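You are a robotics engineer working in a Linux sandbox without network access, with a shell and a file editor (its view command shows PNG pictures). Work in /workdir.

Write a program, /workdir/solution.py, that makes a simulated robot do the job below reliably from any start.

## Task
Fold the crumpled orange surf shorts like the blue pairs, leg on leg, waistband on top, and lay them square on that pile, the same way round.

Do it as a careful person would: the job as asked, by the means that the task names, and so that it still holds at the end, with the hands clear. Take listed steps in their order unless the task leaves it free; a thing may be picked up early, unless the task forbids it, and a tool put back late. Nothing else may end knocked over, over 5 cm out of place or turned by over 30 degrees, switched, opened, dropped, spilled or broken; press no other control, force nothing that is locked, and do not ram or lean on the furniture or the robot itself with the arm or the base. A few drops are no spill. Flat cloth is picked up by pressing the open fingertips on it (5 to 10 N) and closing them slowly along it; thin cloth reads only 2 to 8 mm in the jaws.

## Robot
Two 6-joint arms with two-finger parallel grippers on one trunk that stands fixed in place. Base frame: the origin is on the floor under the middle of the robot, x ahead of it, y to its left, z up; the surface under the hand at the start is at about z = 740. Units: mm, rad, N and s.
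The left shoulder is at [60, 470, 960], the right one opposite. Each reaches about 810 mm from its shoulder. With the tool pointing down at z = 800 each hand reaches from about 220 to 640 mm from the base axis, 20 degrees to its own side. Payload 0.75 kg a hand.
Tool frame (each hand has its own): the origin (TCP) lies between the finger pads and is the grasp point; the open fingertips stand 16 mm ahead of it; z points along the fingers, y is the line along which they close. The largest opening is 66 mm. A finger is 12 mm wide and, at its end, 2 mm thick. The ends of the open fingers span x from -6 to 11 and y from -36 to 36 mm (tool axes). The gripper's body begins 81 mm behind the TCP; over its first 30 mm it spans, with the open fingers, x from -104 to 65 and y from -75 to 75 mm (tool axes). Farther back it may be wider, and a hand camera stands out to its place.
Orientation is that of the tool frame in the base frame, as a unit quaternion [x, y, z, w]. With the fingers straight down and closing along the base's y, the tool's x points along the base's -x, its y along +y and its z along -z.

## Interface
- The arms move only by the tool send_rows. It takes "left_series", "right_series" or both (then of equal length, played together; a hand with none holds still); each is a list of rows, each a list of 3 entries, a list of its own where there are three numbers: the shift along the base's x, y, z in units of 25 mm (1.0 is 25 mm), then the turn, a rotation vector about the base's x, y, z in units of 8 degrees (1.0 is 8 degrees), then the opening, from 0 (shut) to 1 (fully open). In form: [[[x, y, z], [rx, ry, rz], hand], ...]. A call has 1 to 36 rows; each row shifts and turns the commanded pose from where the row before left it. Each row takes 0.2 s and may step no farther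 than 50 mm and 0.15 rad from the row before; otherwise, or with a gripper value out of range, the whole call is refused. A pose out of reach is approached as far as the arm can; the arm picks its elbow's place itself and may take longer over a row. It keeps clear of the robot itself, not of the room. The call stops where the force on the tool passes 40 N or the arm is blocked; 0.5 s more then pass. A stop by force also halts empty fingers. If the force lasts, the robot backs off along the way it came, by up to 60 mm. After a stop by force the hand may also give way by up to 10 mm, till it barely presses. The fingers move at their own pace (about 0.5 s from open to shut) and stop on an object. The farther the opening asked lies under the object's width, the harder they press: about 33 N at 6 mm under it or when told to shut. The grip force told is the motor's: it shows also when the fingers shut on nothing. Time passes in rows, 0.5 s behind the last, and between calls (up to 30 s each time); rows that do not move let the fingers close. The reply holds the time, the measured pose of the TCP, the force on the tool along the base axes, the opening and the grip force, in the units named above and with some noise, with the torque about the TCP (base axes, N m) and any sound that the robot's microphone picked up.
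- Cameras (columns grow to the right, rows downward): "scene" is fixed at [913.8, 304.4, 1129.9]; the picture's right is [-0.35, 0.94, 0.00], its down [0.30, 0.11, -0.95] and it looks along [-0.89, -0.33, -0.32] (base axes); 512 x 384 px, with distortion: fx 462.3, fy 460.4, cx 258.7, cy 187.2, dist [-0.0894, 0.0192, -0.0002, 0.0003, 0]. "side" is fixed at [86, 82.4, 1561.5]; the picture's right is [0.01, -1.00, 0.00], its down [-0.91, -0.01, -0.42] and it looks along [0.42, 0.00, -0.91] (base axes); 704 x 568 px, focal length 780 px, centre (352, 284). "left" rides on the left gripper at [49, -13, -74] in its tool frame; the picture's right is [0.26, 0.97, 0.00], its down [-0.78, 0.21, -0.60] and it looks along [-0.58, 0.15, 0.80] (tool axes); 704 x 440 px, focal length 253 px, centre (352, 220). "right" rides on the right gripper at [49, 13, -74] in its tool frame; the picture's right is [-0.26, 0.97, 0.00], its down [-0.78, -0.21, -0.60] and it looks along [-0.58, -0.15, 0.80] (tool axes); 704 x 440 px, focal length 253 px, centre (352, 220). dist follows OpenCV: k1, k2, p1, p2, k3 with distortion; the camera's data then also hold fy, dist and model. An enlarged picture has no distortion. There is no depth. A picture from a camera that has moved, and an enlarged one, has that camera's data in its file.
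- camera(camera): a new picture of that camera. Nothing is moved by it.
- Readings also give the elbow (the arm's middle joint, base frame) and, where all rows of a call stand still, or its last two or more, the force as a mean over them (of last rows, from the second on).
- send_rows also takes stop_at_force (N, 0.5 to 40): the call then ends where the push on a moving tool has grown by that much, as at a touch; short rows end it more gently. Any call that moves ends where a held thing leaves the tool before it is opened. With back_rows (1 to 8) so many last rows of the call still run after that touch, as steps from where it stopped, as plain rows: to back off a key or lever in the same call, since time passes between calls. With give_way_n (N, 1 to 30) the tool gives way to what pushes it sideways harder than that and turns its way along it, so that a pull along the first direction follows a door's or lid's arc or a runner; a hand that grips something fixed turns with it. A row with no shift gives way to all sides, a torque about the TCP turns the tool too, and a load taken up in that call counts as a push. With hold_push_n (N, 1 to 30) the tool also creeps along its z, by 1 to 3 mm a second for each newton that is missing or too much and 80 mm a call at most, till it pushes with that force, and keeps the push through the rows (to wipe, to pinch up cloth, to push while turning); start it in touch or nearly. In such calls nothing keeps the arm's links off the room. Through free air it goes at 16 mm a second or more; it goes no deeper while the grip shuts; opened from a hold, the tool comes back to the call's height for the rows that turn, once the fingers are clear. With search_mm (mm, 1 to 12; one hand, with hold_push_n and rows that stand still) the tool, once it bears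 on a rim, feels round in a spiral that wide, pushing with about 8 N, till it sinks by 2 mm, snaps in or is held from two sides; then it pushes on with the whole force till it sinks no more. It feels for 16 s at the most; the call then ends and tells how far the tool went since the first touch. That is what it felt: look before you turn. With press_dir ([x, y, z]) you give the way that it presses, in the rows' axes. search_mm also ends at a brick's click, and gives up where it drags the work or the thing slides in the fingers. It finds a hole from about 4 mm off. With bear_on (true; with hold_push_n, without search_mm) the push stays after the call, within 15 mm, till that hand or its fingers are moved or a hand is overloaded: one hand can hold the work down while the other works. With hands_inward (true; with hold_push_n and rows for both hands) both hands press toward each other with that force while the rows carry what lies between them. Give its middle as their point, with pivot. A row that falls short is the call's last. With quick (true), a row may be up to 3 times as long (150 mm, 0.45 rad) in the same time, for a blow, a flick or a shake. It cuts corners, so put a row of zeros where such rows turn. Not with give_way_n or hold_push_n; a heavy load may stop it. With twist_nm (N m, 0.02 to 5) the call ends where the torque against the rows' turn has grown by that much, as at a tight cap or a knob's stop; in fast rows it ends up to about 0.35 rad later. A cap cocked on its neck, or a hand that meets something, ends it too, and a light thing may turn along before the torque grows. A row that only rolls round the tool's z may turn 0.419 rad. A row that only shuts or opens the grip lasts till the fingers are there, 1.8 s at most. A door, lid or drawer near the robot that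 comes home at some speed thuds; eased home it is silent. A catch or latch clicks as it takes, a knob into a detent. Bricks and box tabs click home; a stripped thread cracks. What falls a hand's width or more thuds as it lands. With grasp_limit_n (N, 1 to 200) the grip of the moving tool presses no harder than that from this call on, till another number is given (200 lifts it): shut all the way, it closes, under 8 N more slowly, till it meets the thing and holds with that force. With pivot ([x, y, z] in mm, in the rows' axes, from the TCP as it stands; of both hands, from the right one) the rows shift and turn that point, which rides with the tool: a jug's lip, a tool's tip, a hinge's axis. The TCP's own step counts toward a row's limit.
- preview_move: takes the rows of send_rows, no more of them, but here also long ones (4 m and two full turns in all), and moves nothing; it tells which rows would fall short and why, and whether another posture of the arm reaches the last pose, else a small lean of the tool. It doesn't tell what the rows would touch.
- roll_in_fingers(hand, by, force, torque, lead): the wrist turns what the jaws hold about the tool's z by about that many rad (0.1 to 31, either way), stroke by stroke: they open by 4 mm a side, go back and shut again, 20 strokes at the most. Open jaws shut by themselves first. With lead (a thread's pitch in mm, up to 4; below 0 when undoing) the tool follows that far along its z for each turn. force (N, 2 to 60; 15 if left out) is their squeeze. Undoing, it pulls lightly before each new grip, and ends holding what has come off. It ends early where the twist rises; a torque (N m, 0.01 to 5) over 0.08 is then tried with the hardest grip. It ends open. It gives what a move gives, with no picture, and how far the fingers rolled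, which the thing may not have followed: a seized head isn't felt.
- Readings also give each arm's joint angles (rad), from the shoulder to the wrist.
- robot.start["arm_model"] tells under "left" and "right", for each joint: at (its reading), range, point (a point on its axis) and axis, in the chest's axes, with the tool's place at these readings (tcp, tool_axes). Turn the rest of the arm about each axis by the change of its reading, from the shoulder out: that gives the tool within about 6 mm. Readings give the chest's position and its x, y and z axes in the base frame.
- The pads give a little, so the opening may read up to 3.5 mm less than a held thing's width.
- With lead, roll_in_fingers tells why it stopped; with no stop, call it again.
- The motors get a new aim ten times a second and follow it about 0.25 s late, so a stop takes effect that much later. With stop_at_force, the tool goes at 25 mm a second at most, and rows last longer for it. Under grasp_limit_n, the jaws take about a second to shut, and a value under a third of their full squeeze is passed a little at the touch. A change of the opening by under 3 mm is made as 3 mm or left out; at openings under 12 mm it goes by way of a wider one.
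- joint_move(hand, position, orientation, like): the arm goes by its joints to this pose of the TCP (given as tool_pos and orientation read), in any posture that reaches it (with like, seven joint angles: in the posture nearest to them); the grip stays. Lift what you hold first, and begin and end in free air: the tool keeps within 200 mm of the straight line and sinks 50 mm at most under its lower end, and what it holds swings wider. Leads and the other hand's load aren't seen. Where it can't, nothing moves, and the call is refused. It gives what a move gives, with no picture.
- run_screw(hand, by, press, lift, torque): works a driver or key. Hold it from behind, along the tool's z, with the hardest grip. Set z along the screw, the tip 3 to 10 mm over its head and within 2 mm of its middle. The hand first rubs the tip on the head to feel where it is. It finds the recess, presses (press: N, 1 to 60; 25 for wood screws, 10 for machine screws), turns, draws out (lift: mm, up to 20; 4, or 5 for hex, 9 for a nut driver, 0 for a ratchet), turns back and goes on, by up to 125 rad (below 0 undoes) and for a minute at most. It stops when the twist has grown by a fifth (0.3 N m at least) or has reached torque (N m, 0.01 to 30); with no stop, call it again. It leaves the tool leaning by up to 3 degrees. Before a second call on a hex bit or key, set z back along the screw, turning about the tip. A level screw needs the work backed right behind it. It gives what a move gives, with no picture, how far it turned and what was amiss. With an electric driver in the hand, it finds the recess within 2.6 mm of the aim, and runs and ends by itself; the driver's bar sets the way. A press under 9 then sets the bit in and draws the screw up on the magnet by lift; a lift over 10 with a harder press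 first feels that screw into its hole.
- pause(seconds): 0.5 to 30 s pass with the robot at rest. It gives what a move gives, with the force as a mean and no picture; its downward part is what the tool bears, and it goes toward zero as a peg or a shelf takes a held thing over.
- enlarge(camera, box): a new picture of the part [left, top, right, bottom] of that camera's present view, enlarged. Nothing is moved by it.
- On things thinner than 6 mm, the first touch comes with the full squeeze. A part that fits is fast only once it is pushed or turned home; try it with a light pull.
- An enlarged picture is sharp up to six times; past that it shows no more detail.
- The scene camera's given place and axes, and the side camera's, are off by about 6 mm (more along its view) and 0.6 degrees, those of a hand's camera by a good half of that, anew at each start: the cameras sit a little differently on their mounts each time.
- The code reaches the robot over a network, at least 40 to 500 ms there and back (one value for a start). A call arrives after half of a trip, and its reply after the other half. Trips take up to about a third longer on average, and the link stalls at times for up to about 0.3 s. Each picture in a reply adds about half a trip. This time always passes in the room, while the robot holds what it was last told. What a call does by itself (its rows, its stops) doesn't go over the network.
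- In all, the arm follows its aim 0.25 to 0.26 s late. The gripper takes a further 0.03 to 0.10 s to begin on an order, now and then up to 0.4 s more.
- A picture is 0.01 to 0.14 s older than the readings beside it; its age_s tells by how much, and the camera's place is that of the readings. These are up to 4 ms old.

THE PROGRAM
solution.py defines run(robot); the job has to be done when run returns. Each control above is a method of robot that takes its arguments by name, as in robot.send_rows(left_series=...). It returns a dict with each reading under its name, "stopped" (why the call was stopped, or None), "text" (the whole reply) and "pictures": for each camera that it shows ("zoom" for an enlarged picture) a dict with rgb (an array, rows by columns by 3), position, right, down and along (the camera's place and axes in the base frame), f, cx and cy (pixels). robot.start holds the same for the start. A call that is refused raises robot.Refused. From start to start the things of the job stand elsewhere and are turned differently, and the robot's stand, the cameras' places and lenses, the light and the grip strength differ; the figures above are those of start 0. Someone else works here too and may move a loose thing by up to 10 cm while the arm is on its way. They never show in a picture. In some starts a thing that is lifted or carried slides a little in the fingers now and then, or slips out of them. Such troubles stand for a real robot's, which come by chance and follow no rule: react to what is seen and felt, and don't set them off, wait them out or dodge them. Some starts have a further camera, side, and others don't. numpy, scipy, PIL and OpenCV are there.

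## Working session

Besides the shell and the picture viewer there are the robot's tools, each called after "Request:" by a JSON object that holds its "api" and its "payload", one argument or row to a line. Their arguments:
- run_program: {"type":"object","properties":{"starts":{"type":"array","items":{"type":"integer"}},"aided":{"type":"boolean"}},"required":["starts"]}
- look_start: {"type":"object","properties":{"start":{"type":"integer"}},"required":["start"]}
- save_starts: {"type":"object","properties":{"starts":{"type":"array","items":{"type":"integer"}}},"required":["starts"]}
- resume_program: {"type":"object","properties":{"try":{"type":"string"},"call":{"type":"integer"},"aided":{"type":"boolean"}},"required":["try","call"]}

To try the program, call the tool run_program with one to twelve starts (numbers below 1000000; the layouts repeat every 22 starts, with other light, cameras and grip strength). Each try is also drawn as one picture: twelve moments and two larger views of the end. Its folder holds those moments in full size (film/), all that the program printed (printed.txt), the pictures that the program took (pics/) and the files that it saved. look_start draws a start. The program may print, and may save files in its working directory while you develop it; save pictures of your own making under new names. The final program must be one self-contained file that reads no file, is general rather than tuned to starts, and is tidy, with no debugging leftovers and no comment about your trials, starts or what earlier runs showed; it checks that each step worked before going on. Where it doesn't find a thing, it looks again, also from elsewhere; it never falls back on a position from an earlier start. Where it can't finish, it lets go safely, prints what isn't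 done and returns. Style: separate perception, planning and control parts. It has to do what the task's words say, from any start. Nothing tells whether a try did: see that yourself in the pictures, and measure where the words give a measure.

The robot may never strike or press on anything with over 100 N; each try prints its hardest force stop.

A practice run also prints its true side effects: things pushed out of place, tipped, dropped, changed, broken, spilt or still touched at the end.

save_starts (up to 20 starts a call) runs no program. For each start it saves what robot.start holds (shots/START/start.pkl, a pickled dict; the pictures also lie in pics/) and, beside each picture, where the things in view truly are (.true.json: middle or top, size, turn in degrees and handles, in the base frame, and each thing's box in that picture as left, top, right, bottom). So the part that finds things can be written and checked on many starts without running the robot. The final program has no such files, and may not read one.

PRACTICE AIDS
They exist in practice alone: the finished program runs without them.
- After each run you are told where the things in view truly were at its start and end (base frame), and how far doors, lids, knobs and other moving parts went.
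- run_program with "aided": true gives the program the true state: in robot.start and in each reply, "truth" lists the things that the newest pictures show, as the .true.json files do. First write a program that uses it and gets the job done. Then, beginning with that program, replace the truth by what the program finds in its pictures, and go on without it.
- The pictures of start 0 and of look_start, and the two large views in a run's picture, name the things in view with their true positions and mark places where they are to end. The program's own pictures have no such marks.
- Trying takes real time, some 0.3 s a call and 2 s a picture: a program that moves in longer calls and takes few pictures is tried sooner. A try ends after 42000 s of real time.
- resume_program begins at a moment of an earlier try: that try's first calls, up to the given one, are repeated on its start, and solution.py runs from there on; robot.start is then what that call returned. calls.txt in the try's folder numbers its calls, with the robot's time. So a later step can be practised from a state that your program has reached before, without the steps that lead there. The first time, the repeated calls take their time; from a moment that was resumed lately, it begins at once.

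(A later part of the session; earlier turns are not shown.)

View /workdir/tmp/m1.png

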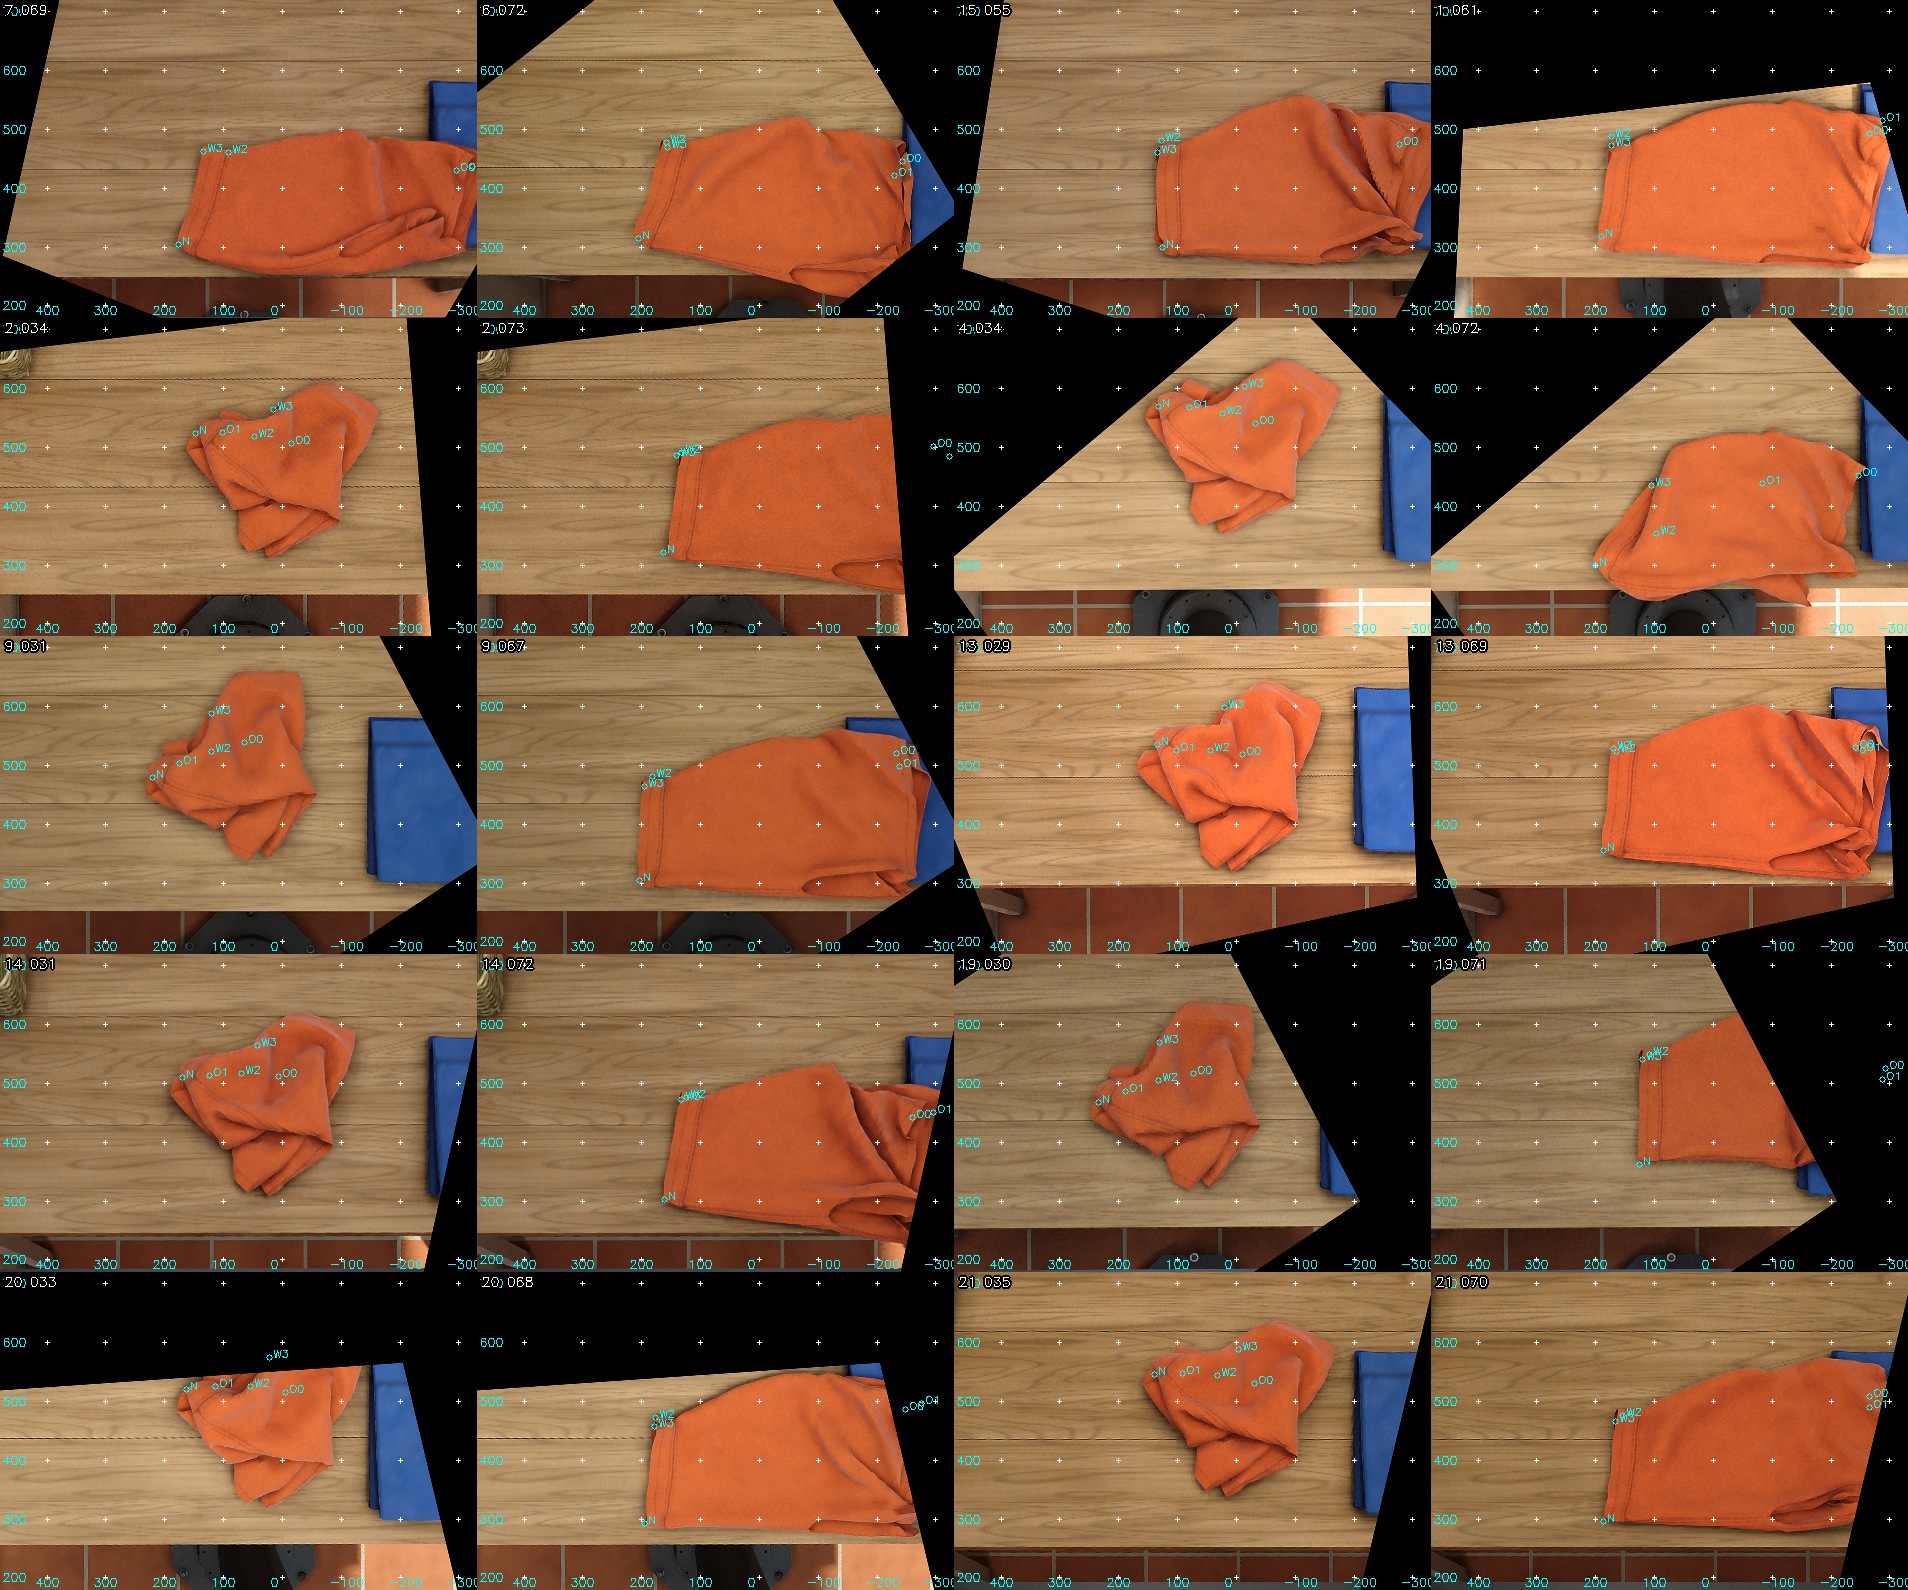

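View /workdir/tmp/a2.png

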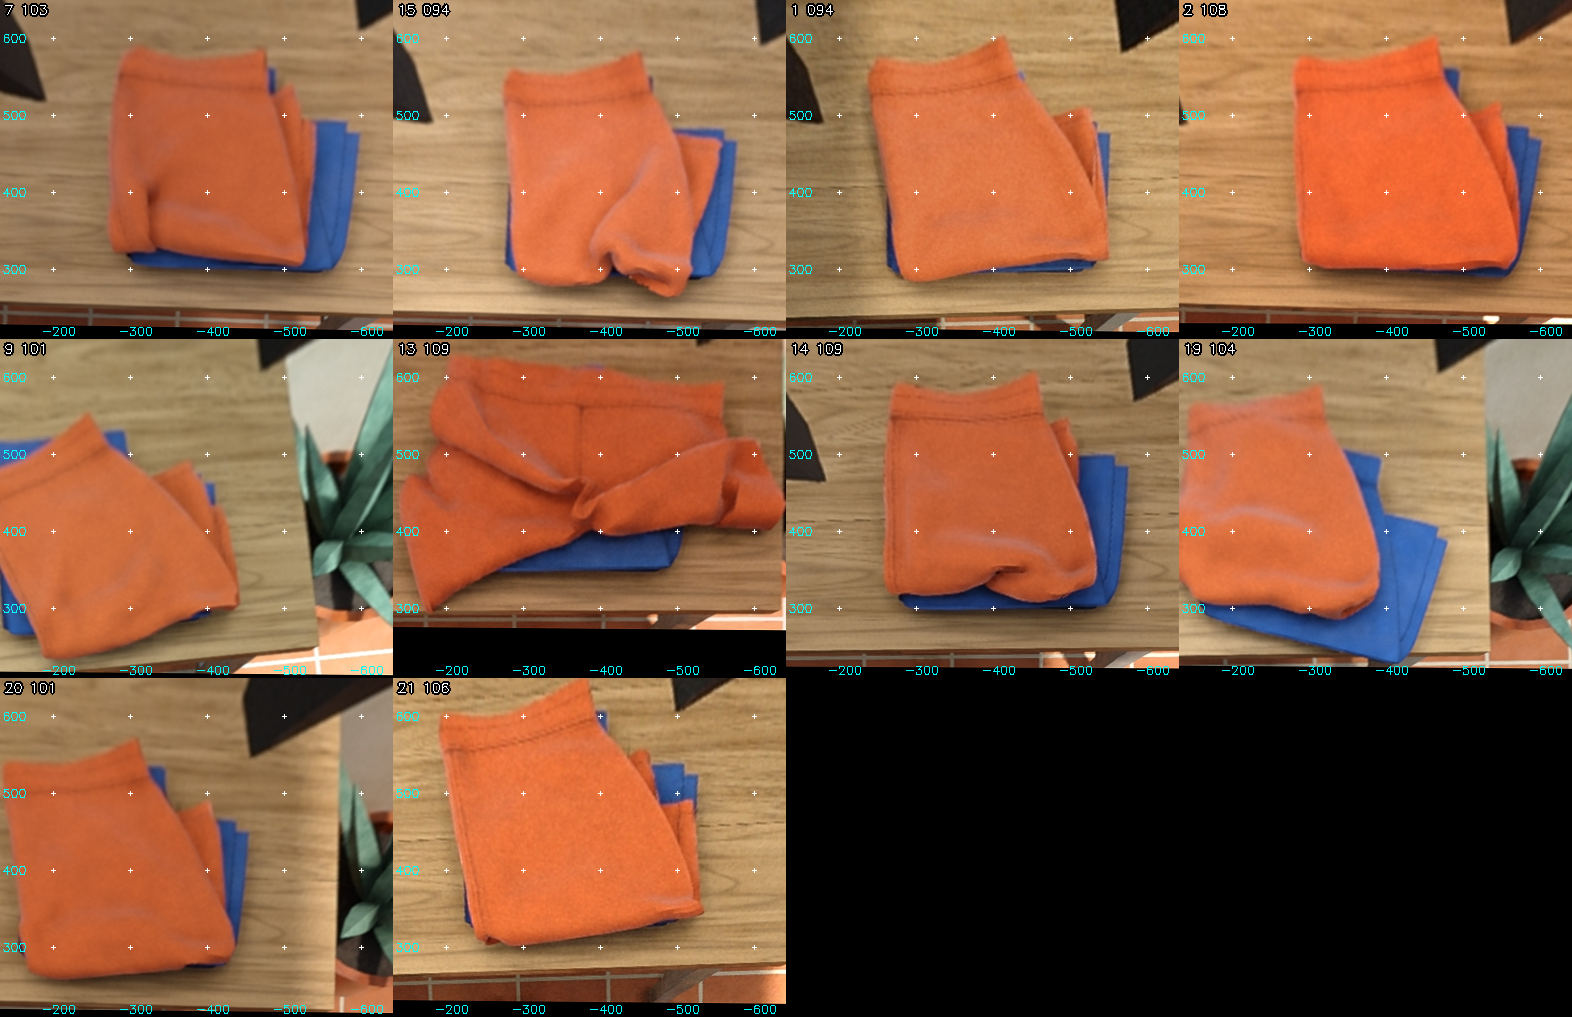

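```bash
cd /workdir && ls && wc -l src/*.py exp/j11.py exp/j9.py exp/dbg.py && cat src/a_base.py src/b_perception.py
```

```text
dry.py
dry2.py
dry3.py
dry4.py
endv.py
exp
lastside.py
lg.py
lg2.py
mk.py
mk2.py
mkstate.py
mont.py
pics
pk.py
pm.py
rs.py
runs
seq.py
shots
solution.py
src
start0
sv.py
tmp
tools.py
   53 src/a_base.py
  258 src/b_perception.py
  181 src/c_planning.py
  137 src/d_control.py
  188 exp/j11.py
  174 exp/j9.py
   75 exp/dbg.py
 1066 total
"""Fold the orange surf shorts leg on leg, then across, and lay them on the blue pile.

1. The left hand takes the middle of the waistband and the right hand both inner hems. Lifted
   so, the shorts fall leg on leg, and they are drawn out flat on the table.
2. Both hands take them across the hips, and lay them on the pile, legs first.
3. The right hand squares what the camera shows to be off the pile's edges.

Lengths are in mm and angles in degrees, in the base frame.
"""
import re
from dataclasses import dataclass, field, replace
from typing import Callable

import cv2
import numpy as np
from scipy.spatial.transform import Rotation

LEFT, RIGHT = "left", "right"
HANDS = (LEFT, RIGHT)
SHOULDER = {LEFT: np.array([60.0, 470, 960]), RIGHT: np.array([60.0, -470, 960])}
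TABLE = 740.0
TIP = 16.0  # from the TCP to the fingertips
WRIST = 215.7  # from the wrist to the fingertips
UP = np.array([0.0, 0, 1])


class Failed(Exception):
    """A step did not work; the message says what is not done."""


def heading(angle):
    return np.array([np.cos(np.radians(angle)), np.sin(np.radians(angle)), 0.0])


def axes_at(turn):
    """Ahead and to the left, for a thing that is turned by that much."""
    return np.array([heading(turn), heading(turn + 90)])


def angle_of(vector):
    return float(np.degrees(np.arctan2(vector[1], vector[0])))


def wrap(angle, centre=0.0):
    return (angle - centre + 180) % 360 - 180 + centre


def at_height(point, z):
    return np.array([point[0], point[1], z], float)


def flat_distance(a, b):
    return float(np.hypot(a[0] - b[0], a[1] - b[1]))


# ---------------------------------------------------------------------------- perception

# The open fingertips in the left camera's picture (the right one's is its mirror image): the
# corner's usual pixel, its depth, the outline around it and a pixel that closes the outline.
FINGERTIPS = (
    ((270, 146), 92.7, [(-28, 3), (0, 0), (-1, 24), (-14, 46)], (-70, 70)),
    ((436, 187), 103.0, [(28, 20), (0, 0), (-11, 20), (-7, 42)], (60, 90)),
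)


class View:
    """A hand camera's picture. shift and turn put right where the camera is said to be; what
    shows nearer to the robot than x = edge is not on the table."""

    def __init__(self, picture, shift=np.zeros(3), turn=np.eye(3), edge=-np.inf):
        axes = np.array([picture[name] for name in ("right", "down", "along")], float)
        self.rgb = np.asarray(picture["rgb"])
        self.position = np.array(picture["position"]) + shift @ axes
        self.axes = axes @ turn.T
        self.edge = edge
        self.focal = picture["f"]
        self.centre = np.array([picture["cx"], picture["cy"]]) - 0.5

    def pixels(self, points):
        local = (np.asarray(points) - self.position) @ self.axes.T
        return self.centre + self.focal * local[..., :2] / np.maximum(local[..., 2:], 1)

    def points(self, pixels, z):
        """Where the rays through these pixels meet the level z."""
        rays = np.c_[(pixels - self.centre) / self.focal, np.ones(len(pixels))] @ self.axes
        return self.position + rays * (z - self.position[2]) / np.minimum(rays[:, 2:], -0.05)

    def patches(self, colour, z):
        """Labels the patches of that colour on the table; the floor tiles are orange too."""
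        mask = cv2.morphologyEx(colour(self.rgb).astype(np.uint8), cv2.MORPH_OPEN, np.ones((3, 3)))
        v, u = np.nonzero(mask)
        mask[v, u] = self.points(np.c_[u, v], z)[:, 0] > self.edge
        return cv2.connectedComponents(mask, connectivity=4)[1]

    def turn_onto(self, seen, true):
        """The turn of the camera that brings the points as seen onto their true places."""
        rays = [np.asarray(points) - self.position for points in (true, seen)]
        rays = [ray / np.linalg.norm(ray, axis=1, keepdims=True) for ray in rays]
        return Rotation.align_vectors(*rays)[0].as_matrix()


def mount_shift(hand, pictures):
    """How far a hand's camera sits off its mount, in its own axes, told by the fingertips."""
    light = np.log(np.max([np.asarray(p["rgb"]).max(axis=2) for p in pictures], axis=0) + 25.0)
    light = light.astype(np.float32)[:, ::1 if hand == LEFT else -1]
    focal, centre = pictures[0]["f"], np.array([pictures[0]["cx"], pictures[0]["cy"]])
    rows, sides = [], []
    for (u, v), depth, line, closing in FINGERTIPS:
        inside, band = np.zeros((2, 121, 121), np.uint8)
        cv2.fillPoly(inside, [np.array(line + [closing]) + 60], 1)
        cv2.polylines(band, [np.array(line) + 60], False, 1, 6)
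        bright, dark = band * (1 - inside), band * inside
        kernel = (bright / bright.sum() - dark / dark.sum()).astype(np.float32)
        score = cv2.matchTemplate(light[v - 88:v + 89, u - 88:u + 89].copy(), kernel, cv2.TM_CCORR)
        offset = np.array(np.unravel_index(score.argmax(), score.shape))[::-1] - 28
        slope = ((u, v) + offset - centre) / focal
        rows += [[1, 0, -slope[0]], [0, 1, -slope[1]]]
        sides += list(-offset * depth / focal)
    shift = np.linalg.lstsq(np.array(rows), np.array(sides), rcond=None)[0]
    return shift * [1 if hand == LEFT else -1, 1, 1]


def channels(rgb):
    return np.moveaxis(cv2.GaussianBlur(rgb, (3, 3), 0).astype(np.float32) + 1, 2, 0)


def orange(rgb):
    """Pixels much redder than the wood; sunlit cloth, whose red is clipped, looks paler."""
    red, green, blue = channels(rgb)
    ratio = green / red
    wood = ratio[(ratio > 0.62) & (ratio < 0.95) & (red > 80) & (blue < 0.9 * green)]
    limit = 0.77 * (np.median(wood) if wood.size > 1000 else 0.75)
    return (ratio < limit + 0.1 * np.clip((red - 240) / 15, 0, 1)) & (red > 75)


def blue(rgb):
    red, green, blue_ = channels(rgb)
    return (blue_ > 1.45 * red) & (blue_ > 1.15 * green) & (blue_ > 45)


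def outline(view, colour, around, radius):
    """The outline, at the height of `around`, of the patch of that colour that lies there."""
    labels = view.patches(colour, around[2])
    grid = np.mgrid[-1:1:41j, -1:1:41j, 0:0:1j].reshape(3, -1).T
    u, v = view.pixels(around + radius * grid[np.linalg.norm(grid, axis=1) < 1]).astype(int).T
    within = (u >= 0) & (u < labels.shape[1]) & (v >= 0) & (v < labels.shape[0])
    votes = np.bincount(labels[v[within], u[within]], minlength=2)[1:]
    if votes.max() < 15:
        return None
    patch = (labels == 1 + votes.argmax()).astype(np.uint8)
    rim = max(cv2.findContours(patch, cv2.RETR_EXTERNAL, cv2.CHAIN_APPROX_NONE)[0], key=len)
    return view.points(rim[:, 0].astype(float), around[2])


def rim_near(view, colour, around, radius):
    """The part of that outline within the radius, or None."""
    rim = outline(view, colour, around, radius)
    if rim is None:
        return None
    rim = rim[np.linalg.norm(rim - around, axis=1) < radius]
    return rim if len(rim) > 15 else None


def corner(rim, first, second):
    """Where the outline's tangents that face these two headings meet."""
    normals = np.array([heading(first)[:2], heading(second)[:2]])
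    return at_height(np.linalg.solve(normals, (rim[:, :2] @ normals.T).max(axis=0)), rim[0, 2])


def farthest(rim, angle):
    return rim[np.argmax(rim @ heading(angle))]


def area(rim):
    return cv2.contourArea(rim[:, :2].astype(np.float32))


@dataclass(frozen=True)
class Landmark:
    """A corner of a coloured thing: the headings that its two sides face, and its height."""

    colour: Callable
    faces: tuple
    z: float

    def on(self, rim, turn):
        return corner(rim, self.faces[0] + turn, self.faces[1] + turn)

    def overall(self, view, around, radius, turn):
        rim = outline(view, self.colour, at_height(around, self.z), radius)
        return None if rim is None else self.on(rim, turn)

    def close_up(self, view, guess, turn):
        """The corner near the guess; the search follows it a little way."""
        seen = None
        for radius in (140, 70, 70):
            rim = rim_near(view, self.colour, at_height(guess, self.z), radius)
            if rim is not None:
                guess = seen = self.on(rim, turn)
        return seen


WAIST_TIP = Landmark(orange, (60, 120), 761)
HEM_TIPS = Landmark(orange, (160, 210), 751)
PILE_NEAR = Landmark(blue, (90, 180), 764)
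PILE_FAR = Landmark(blue, (0, 90), 770)


@dataclass(frozen=True)
class Heap:
    """The crumpled shorts: the waistband points to the left and the hems to the robot."""

    waist: np.ndarray
    hems: np.ndarray

    @property
    def turn(self):
        return angle_of(self.waist - self.hems) - 53


def find_heap(view, around):
    rims = [outline(view, orange, at_height(around, mark.z), 200) for mark in (WAIST_TIP, HEM_TIPS)]
    if any(rim is None for rim in rims) or not 30e3 < area(rims[0]) < 110e3:
        return None
    turn = 0.0
    for _ in range(4):
        heap = Heap(WAIST_TIP.on(rims[0], turn), HEM_TIPS.on(rims[1], turn))
        turn = heap.turn
    return heap


# The corner where the waistband is doubled over, seen from above in the heap's own axes: the
# fold, the tip and the band's upper edge; and some points around it that have to be cloth.
BAND_CORNER = np.array([(-22, -30), (-11, -15), (0, 0), (8, -2), (18, -9), (27, -23)], float)
BAND_CLOTH = np.array([(0, -5), (0, -15), (12, -15), (-8, -17), (-28, 5), (-15, 5)], float)
BAND_HEIGHT = 33.0


def find_band_corner(view, guess, turn, reach):
    """Fits that corner to the picture's edges, within reach of the guess and at its height."""
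    margin, count = 80, 4 * reach + 1  # in cells of half a millimetre
    steps = np.arange(-2 * reach - margin, 2 * reach + margin + 1) / 2
    places = guess + np.stack(np.meshgrid(steps, steps, indexing="ij"), -1) @ axes_at(turn)
    plan = cv2.remap(view.rgb, view.pixels(places).astype(np.float32), None, cv2.INTER_LINEAR,
                     borderMode=cv2.BORDER_REPLICATE)
    light = cv2.GaussianBlur(np.log(plan + 20.0), (0, 0), 1.2)
    slope = np.stack(np.gradient(light, axis=(0, 1)), -1)

    def mean_at(values, points):
        cells = np.round(2 * points + margin).astype(int)
        return np.mean([values[i:i + count, j:j + count] for i, j in cells], axis=0)

    score = 0.0
    for a, b in zip(BAND_CORNER, BAND_CORNER[1:]):
        normal = np.array([a[1] - b[1], b[0] - a[0]]) / flat_distance(a, b)
        contrast = np.minimum(np.linalg.norm(slope @ normal, axis=2), 0.08)
        score += flat_distance(a, b) * mean_at(contrast, np.linspace(a, b, 15))
    score *= mean_at(orange(plan), BAND_CLOTH) ** 2
    i, j = np.unravel_index(score.argmax(), score.shape)
    return places[i + margin, j + margin] if score.max() > 3 else None


@dataclass(frozen=True)
class Pile:
    """The pile by the two ends of its left edge, the leg-on-leg fold."""

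    near: np.ndarray
    far: np.ndarray

    @property
    def turn(self):
        return angle_of(self.far - self.near)

    @property
    def length(self):
        return flat_distance(self.near, self.far)

    def place(self, along, across, z):
        """The point that far along the left edge and that far to the right of it."""
        return at_height(self.near + along * heading(self.turn) + across * heading(self.turn - 90), z)

    def measure(self, points):
        return (points - self.near) @ np.array([heading(self.turn), heading(self.turn - 90)]).T


def find_pile(view, around):
    rims = [outline(view, blue, at_height(around, mark.z), 220) for mark in (PILE_NEAR, PILE_FAR)]
    if any(rim is None for rim in rims) or area(rims[0]) < 35e3:
        return None
    turn = 0.0
    for _ in range(4):
        pile = Pile(PILE_NEAR.on(rims[0], turn), PILE_FAR.on(rims[1], turn))
        turn = pile.turn
    return pile


FOLD_CORNER = Landmark(orange, (90, 180), 782)
BAND_END = Landmark(orange, (15, 90), 786)


def find_packet(view, around, turn):
    """The folded shorts by the ends of their left edge, like the pile; the turn is a guess."""
    rim = outline(view, orange, at_height(around, FOLD_CORNER.z), 130)
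    if rim is None:
        return None
    for _ in range(3):
        ends = [farthest(rim, turn + 135), farthest(rim, turn + 50)]
        turn = angle_of(ends[1] - ends[0])
    ends = [mark.on(rim[np.linalg.norm(rim - end, axis=1) < 55], turn)
            for mark, end in zip((FOLD_CORNER, BAND_END), ends)]
    return Pile(*ends)
```

```bash
cd /workdir && cat src/c_planning.py src/d_control.py
```

```text
# ------------------------------------------------------------------------------ planning

STRETCH = 586.0  # from the shoulder to the wrist, a little short of the arm's end
FULL_STRETCH = 594.0
LEAST_BEND = 10.0  # of the wrist; when it is straight, the forearm spins


@dataclass(frozen=True)
class Pose:
    """A hand's fingertips. At yaw 0 the fingers close along y. They lean from straight down
    by `out` away from the shoulder and by `across` to the left of that."""

    hand: str
    tip: np.ndarray
    yaw: float
    out: float = 0.0
    across: float = 0.0
    opening: float = 1.0

    @property
    def bearing(self):
        return angle_of(self.tip - SHOULDER[self.hand])

    @property
    def axes(self):
        lean = self.out * heading(self.bearing - 90) + self.across * heading(self.bearing)
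        turn = Rotation.from_rotvec(np.radians(lean)) * Rotation.from_rotvec(np.radians(self.yaw * UP))
        return turn.as_matrix() * [-1, 1, -1]

    def but(self, **changes):
        return replace(self, **changes)

    def moved(self, shift, **changes):
        return replace(self, tip=self.tip + shift, **changes)

    def leaning(self, toward, by):
        out, across, _ = by * heading(toward - self.bearing)
        return self.but(out=out, across=across)

    def pointing_at(self, point):
        way = point - self.tip
        return self.leaning(angle_of(way), np.degrees(np.arctan2(np.hypot(*way[:2]), -way[2])))

    def wrist(self, out):
        """How far out from the shoulder and how far above it the wrist is at that lean."""
        x, y, z = self.tip - SHOULDER[self.hand]
        lean = np.radians(np.hypot(out, self.across))
        per_degree = np.radians(1) * np.sinc(lean / np.pi) * WRIST
        r = np.hypot(np.hypot(x, y) - per_degree * out, per_degree * self.across)
        return r, z + WRIST * np.cos(lean)

    def stretch(self, out):
        """The wrist's distance from the shoulder; low down, the shoulder's stop adds to it."""
        r, z = self.wrist(out)
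        return np.maximum(np.hypot(r, z), np.where(z < 60, np.hypot(r - 302.3, z - 46.8) + 296, 0))

    def in_reach(self, limit=STRETCH):
        """This pose, leaning out no more than the arm needs to get there."""
        if self.stretch(self.out) <= limit:
            return self
        outs = np.arange(self.out, 125, 0.25)
        stretches = self.stretch(outs)
        return self.but(out=outs[np.argmax(stretches <= max(limit, stretches.min() + 2))])

    def reachable(self):
        pose = self.in_reach(FULL_STRETCH)
        r, z = pose.wrist(pose.out)
        forearm = np.degrees(np.arctan2(z, r) - np.arccos(min(np.hypot(r, z) / 606, 1)))
        return pose.stretch(pose.out) <= FULL_STRETCH and forearm + 90 - pose.out >= LEAST_BEND

    def level(self, roll=0.0):
        """This pose with both fingertips at one height, or the right one lower by `roll`. It
        leans along the pads to get there, and the yaw gives way to the reach."""
        off = wrap(2 * (self.yaw - self.bearing)) / 2
        for give in np.linspace(0, off, 12):
            for lean in range(0, 53, 2):
                yaw = self.yaw - give
                way = lean * heading(self.bearing + off - give) + roll * heading(yaw + 90)
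                pose = self.but(yaw=yaw).leaning(angle_of(way), np.linalg.norm(way))
                if pose.stretch(pose.out) <= STRETCH:
                    return pose
        return pose

    def toward(self, other, share):
        names = ("tip", "yaw", "out", "across", "opening")
        return self.but(**{name: (1 - share) * getattr(self, name) + share * getattr(other, name)
                           for name in names})


def pose_from_reading(reading, last):
    """The pose that the hand reads; the yaw's count of turns and the opening are from `last`."""
    axes = Rotation.from_quat(reading[last.hand + "_orientation"]).as_matrix()
    tip = np.array(reading[last.hand + "_tool_pos"]) + TIP * axes[:, 2]
    pose = last.but(tip=tip, yaw=0.0).pointing_at(tip + axes[:, 2])
    x, y, _ = pose.axes.T @ axes[:, 0]
    return pose.but(yaw=wrap(-np.degrees(np.arctan2(y, x)), last.yaw))


def row_between(start, end):
    a, b = start.axes, end.axes
    shift = end.tip - start.tip - TIP * (b[:, 2] - a[:, 2])
    turn = np.degrees(Rotation.from_matrix(b @ a.T).as_rotvec())
    return [(shift / 25).tolist(), (turn / 8).tolist(), float(np.clip(end.opening, 0, 1))]


def steps_between(starts, ends, count, pace):
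    """At least `count` steps for each hand, none longer than `pace` plain rows."""
    while True:
        steps = {hand: [] for hand in starts}
        longest = 0.0
        for hand, last in starts.items():
            limit = max(STRETCH, last.stretch(last.out), ends[hand].stretch(ends[hand].out)) + 0.01
            for i in range(1, count + 1):
                pose = starts[hand].toward(ends[hand], i / count).in_reach(limit)
                row = row_between(last, pose)
                longest = max(longest, np.linalg.norm(row[0]) / 1.98, np.linalg.norm(row[1]) / 1.06)
                steps[hand].append((pose, row))
                last = pose
        if longest <= pace:
            return steps
        count = max(count + 1, int(count * longest / pace))


@dataclass
class Grasp:
    """Where the fingers start to close, the way in to there, and how the hand shifts as they
    close. `correct` makes a better grasp from a close view, or None if it shows no cloth."""

    pose: Pose
    way_in: np.ndarray
    rake: np.ndarray = field(default_factory=lambda: np.zeros(3))
    correct: Callable = None

    def hover(self, height):
        return self.pose.moved(-self.way_in / abs(self.way_in[2]) * height).in_reach()

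    def closing(self, share, rise=0.0):
        return self.pose.moved(self.rake * share + rise * UP, opening=self.pose.opening * (1 - share))


def slanted(pose):
    """A way in along the fingers and a little sideways, which keeps the cloth in view."""
    return pose.axes[:, 2] + 0.3 * pose.axes[:, 0] - 0.3 * UP


def both_hands(middle, across, distance, left, right, tilt=0.0):
    """The two hands `distance` apart; `across` is the heading from the right to the left one."""
    half = distance / 2 * (heading(across) * np.cos(np.radians(tilt)) + UP * np.sin(np.radians(tilt)))
    return left.but(tip=middle + half, opening=0), right.but(tip=middle - half, opening=0)


# The folded shorts follow the corner that they are towed by as a trailer does. Its axle lies
# this far from that corner, in this direction from their left edge.
TRAILER_LENGTH, TRAILER_ANGLE = 190.0, 40.0


def turned(vector, angle):
    return Rotation.from_rotvec(np.radians(angle) * UP).apply(vector)


def trailing(turn, start, end):
    """How the shorts are turned once their corner is towed from start to end."""
    off = np.radians(wrap(turn + TRAILER_ANGLE - angle_of(start - end)))
    left = 2 * np.arctan(np.tan(off / 2) * np.exp(-flat_distance(start, end) / TRAILER_LENGTH))
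    return turn + np.degrees(left - off)


def plan_tow(grip, packet, middle, turn):
    """The way point and the end of the tow that brings the packet's middle and turn there."""
    arm = (grip - packet.place(packet.length / 2, 140, grip[2]))
    plans = []
    for bulge in np.linspace(-0.3, 0.3, 25):
        final = turn
        for _ in range(3):
            end = at_height(middle, grip[2]) + turned(arm, final - packet.turn)
            via = (grip + end) / 2 + bulge * turned(end - grip, 90)
            final = (final + trailing(trailing(packet.turn, grip, via), via, end)) / 2
        plans.append((abs(final - turn) + 2 * abs(bulge), bulge, via, end))
    return min(plans, key=lambda plan: plan[:2])[2:]


# ------------------------------------------------------------------------------- control


class Arms:
    """Moves the hands through poses and keeps track of where they are commanded to be."""

    def __init__(self, robot):
        self.robot = robot
        self.reading = robot.start
        self.aim = {hand: pose_from_reading(robot.start, Pose(hand, UP, 0.0)) for hand in HANDS}
        self.mount = {hand: np.zeros(3) for hand in HANDS}
        self.table_edge = -np.inf

    def opening(self, hand):
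        return self.reading[hand + "_opening"]

    def tip(self, hand):
        return pose_from_reading(self.reading, self.aim[hand]).tip

    def picture(self, hand):
        return self.robot.camera(camera=hand)["pictures"][hand]

    def look(self, hand, turn=np.eye(3)):
        return View(self.picture(hand), self.mount[hand], turn, self.table_edge)

    def move(self, *legs, quick=False):
        """Each leg is a least number of rows and the poses at its end. False if it was stopped."""
        legs = list(legs)
        for _ in range(len(legs) + 2):
            steps, owners = self._plan(legs, 2 if quick else 1)
            ended = self._play(steps, quick)
            if ended is None:
                return True
            stop = self.reading["stopped"]
            if stop and "left the tool" not in stop:
                return False
            legs = legs[owners[ended] + (not stop):]
            if not legs:
                return True
        return False

    def _plan(self, legs, pace):
        now = {pose.hand: self.aim[pose.hand] for leg in legs for pose in leg[1:]}
        steps, owners = {hand: [] for hand in now}, []
        for number, (count, *poses) in enumerate(legs):
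            ends = {**now, **{pose.hand: pose.in_reach(FULL_STRETCH) for pose in poses}}
            for hand, more in steps_between(now, ends, count, pace).items():
                steps[hand] += more
            owners += [number] * len(more)
            now = {hand: steps[hand][-1][0] for hand in now}
        return steps, owners

    def _play(self, steps, quick):
        """Sends the steps; returns the one at which the robot ended early, or None."""
        for first in range(0, len(next(iter(steps.values()))), 36):
            part = {hand: some[first:first + 36] for hand, some in steps.items()}
            series = {hand + "_series": [row for _, row in some] for hand, some in part.items()}
            self.reading = self.robot.send_rows(quick=quick, **series)
            notes = [str(note) for name, note in self.reading.items()
                     if note and (name == "stopped" or "out of reach" in name)]
            if notes:
                number = re.search(r"row (\d+)", " ".join(notes))
                row = min([int(number.group(1)) if number else 1] + [len(s) for s in part.values()]) - 1
                for hand, some in part.items():
                    self.aim[hand] = pose_from_reading(self.reading, some[row][0])
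                return first + row
            self.aim.update({hand: some[-1][0] for hand, some in part.items()})
        return None

    def lowest(self, hand):
        """The height of the lower fingertip, as read."""
        pose = pose_from_reading(self.reading, self.aim[hand])
        return pose.tip[2] - self.opening(hand) / 2 * abs(pose.axes[2, 1])

    def feel_table(self, pose):
        """Steps down from the pose till the hand stays behind; the height that it reads there."""
        self.move((3, pose))
        heights = [self.lowest(pose.hand)]
        for step in range(1, 10):
            self.move((1, pose.moved(-7 * step * UP)))
            heights.append(self.lowest(pose.hand))
            if heights[-2] - heights[-1] < 3 and heights[-1] < TABLE + 20:
                NOTE['touch'] = heights
                return (heights[-2] + heights[-1]) / 2
        return None

    def creep(self, poses, lag=np.zeros(3)):
        """Through the poses and exactly to the last; returns how far the aim has to lead."""
        for pose in poses[:-1]:
            self.move((2, pose.moved(lag)))
            lag = lag + np.clip(pose.tip - self.tip(pose.hand), -7, 7)
        for _ in range(8):
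            self.move((2, poses[-1].moved(lag)))
            error = poses[-1].tip - self.tip(poses[-1].hand)
            off = np.abs(error) > [2.2, 3, 1.6]
            if not off.any():
                break
            lag = lag + off * np.sign(error) * np.clip(np.abs(error), 3, 8)
        return lag

    def home_in(self, hand, mark, guess, turn, height=130):
        """Goes over a landmark and looks, until it is seen where it was expected."""
        for _ in range(5):
            self.move((1, Pose(hand, at_height(guess, mark.z + height) + [25, 0, 0], 0)), quick=True)
            seen = mark.close_up(self.look(hand), guess, turn)
            if seen is None or flat_distance(seen, guess) < 20:
                return seen
            guess = seen
        return None

    def close_in(self, grasps, heights=(95, 42)):
        """Comes down to the grasps in stages and corrects them by what the hands' cameras see."""
        safe = [g.hover(heights[0] + 50) for g in grasps]
        self.move((1, *safe), (1, *[g.hover(heights[0]) for g in grasps]), quick=True)
        stage = 0
        for _ in range(5):
            better = [g.correct(self.look(g.pose.hand)) for g in grasps]
            if any(g is None for g in better):
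                return None
            change = max(flat_distance(a.pose.tip, b.pose.tip) for a, b in zip(grasps, better))
            grasps = better
            if stage == 1 and change < 12:
                return grasps
            stage = 0 if change > 50 else 1
            self.move((1, *[g.hover(heights[stage] + 45) for g in grasps]),
                      (2, *[g.hover(heights[stage]) for g in grasps]))
        return None

    def pinch(self, grasps):
        """From a hover: down, and slowly shut. What the arms trail by is made up for."""
        grasps = [replace(g, pose=g.pose.moved(np.clip(
            self.aim[g.pose.hand].tip - self.tip(g.pose.hand), -8, 8) * [1, 1, 0])) for g in grasps]
        shutting = [(min(1, i / 6), 2 * (i % 2)) for i in range(1, 10)] + [(1, 5)]
        return self.move((2, *[g.hover(12) for g in grasps]), (2, *[g.pose for g in grasps]),
                         *[(1, *[g.closing(*stage) for g in grasps]) for stage in shutting])
```

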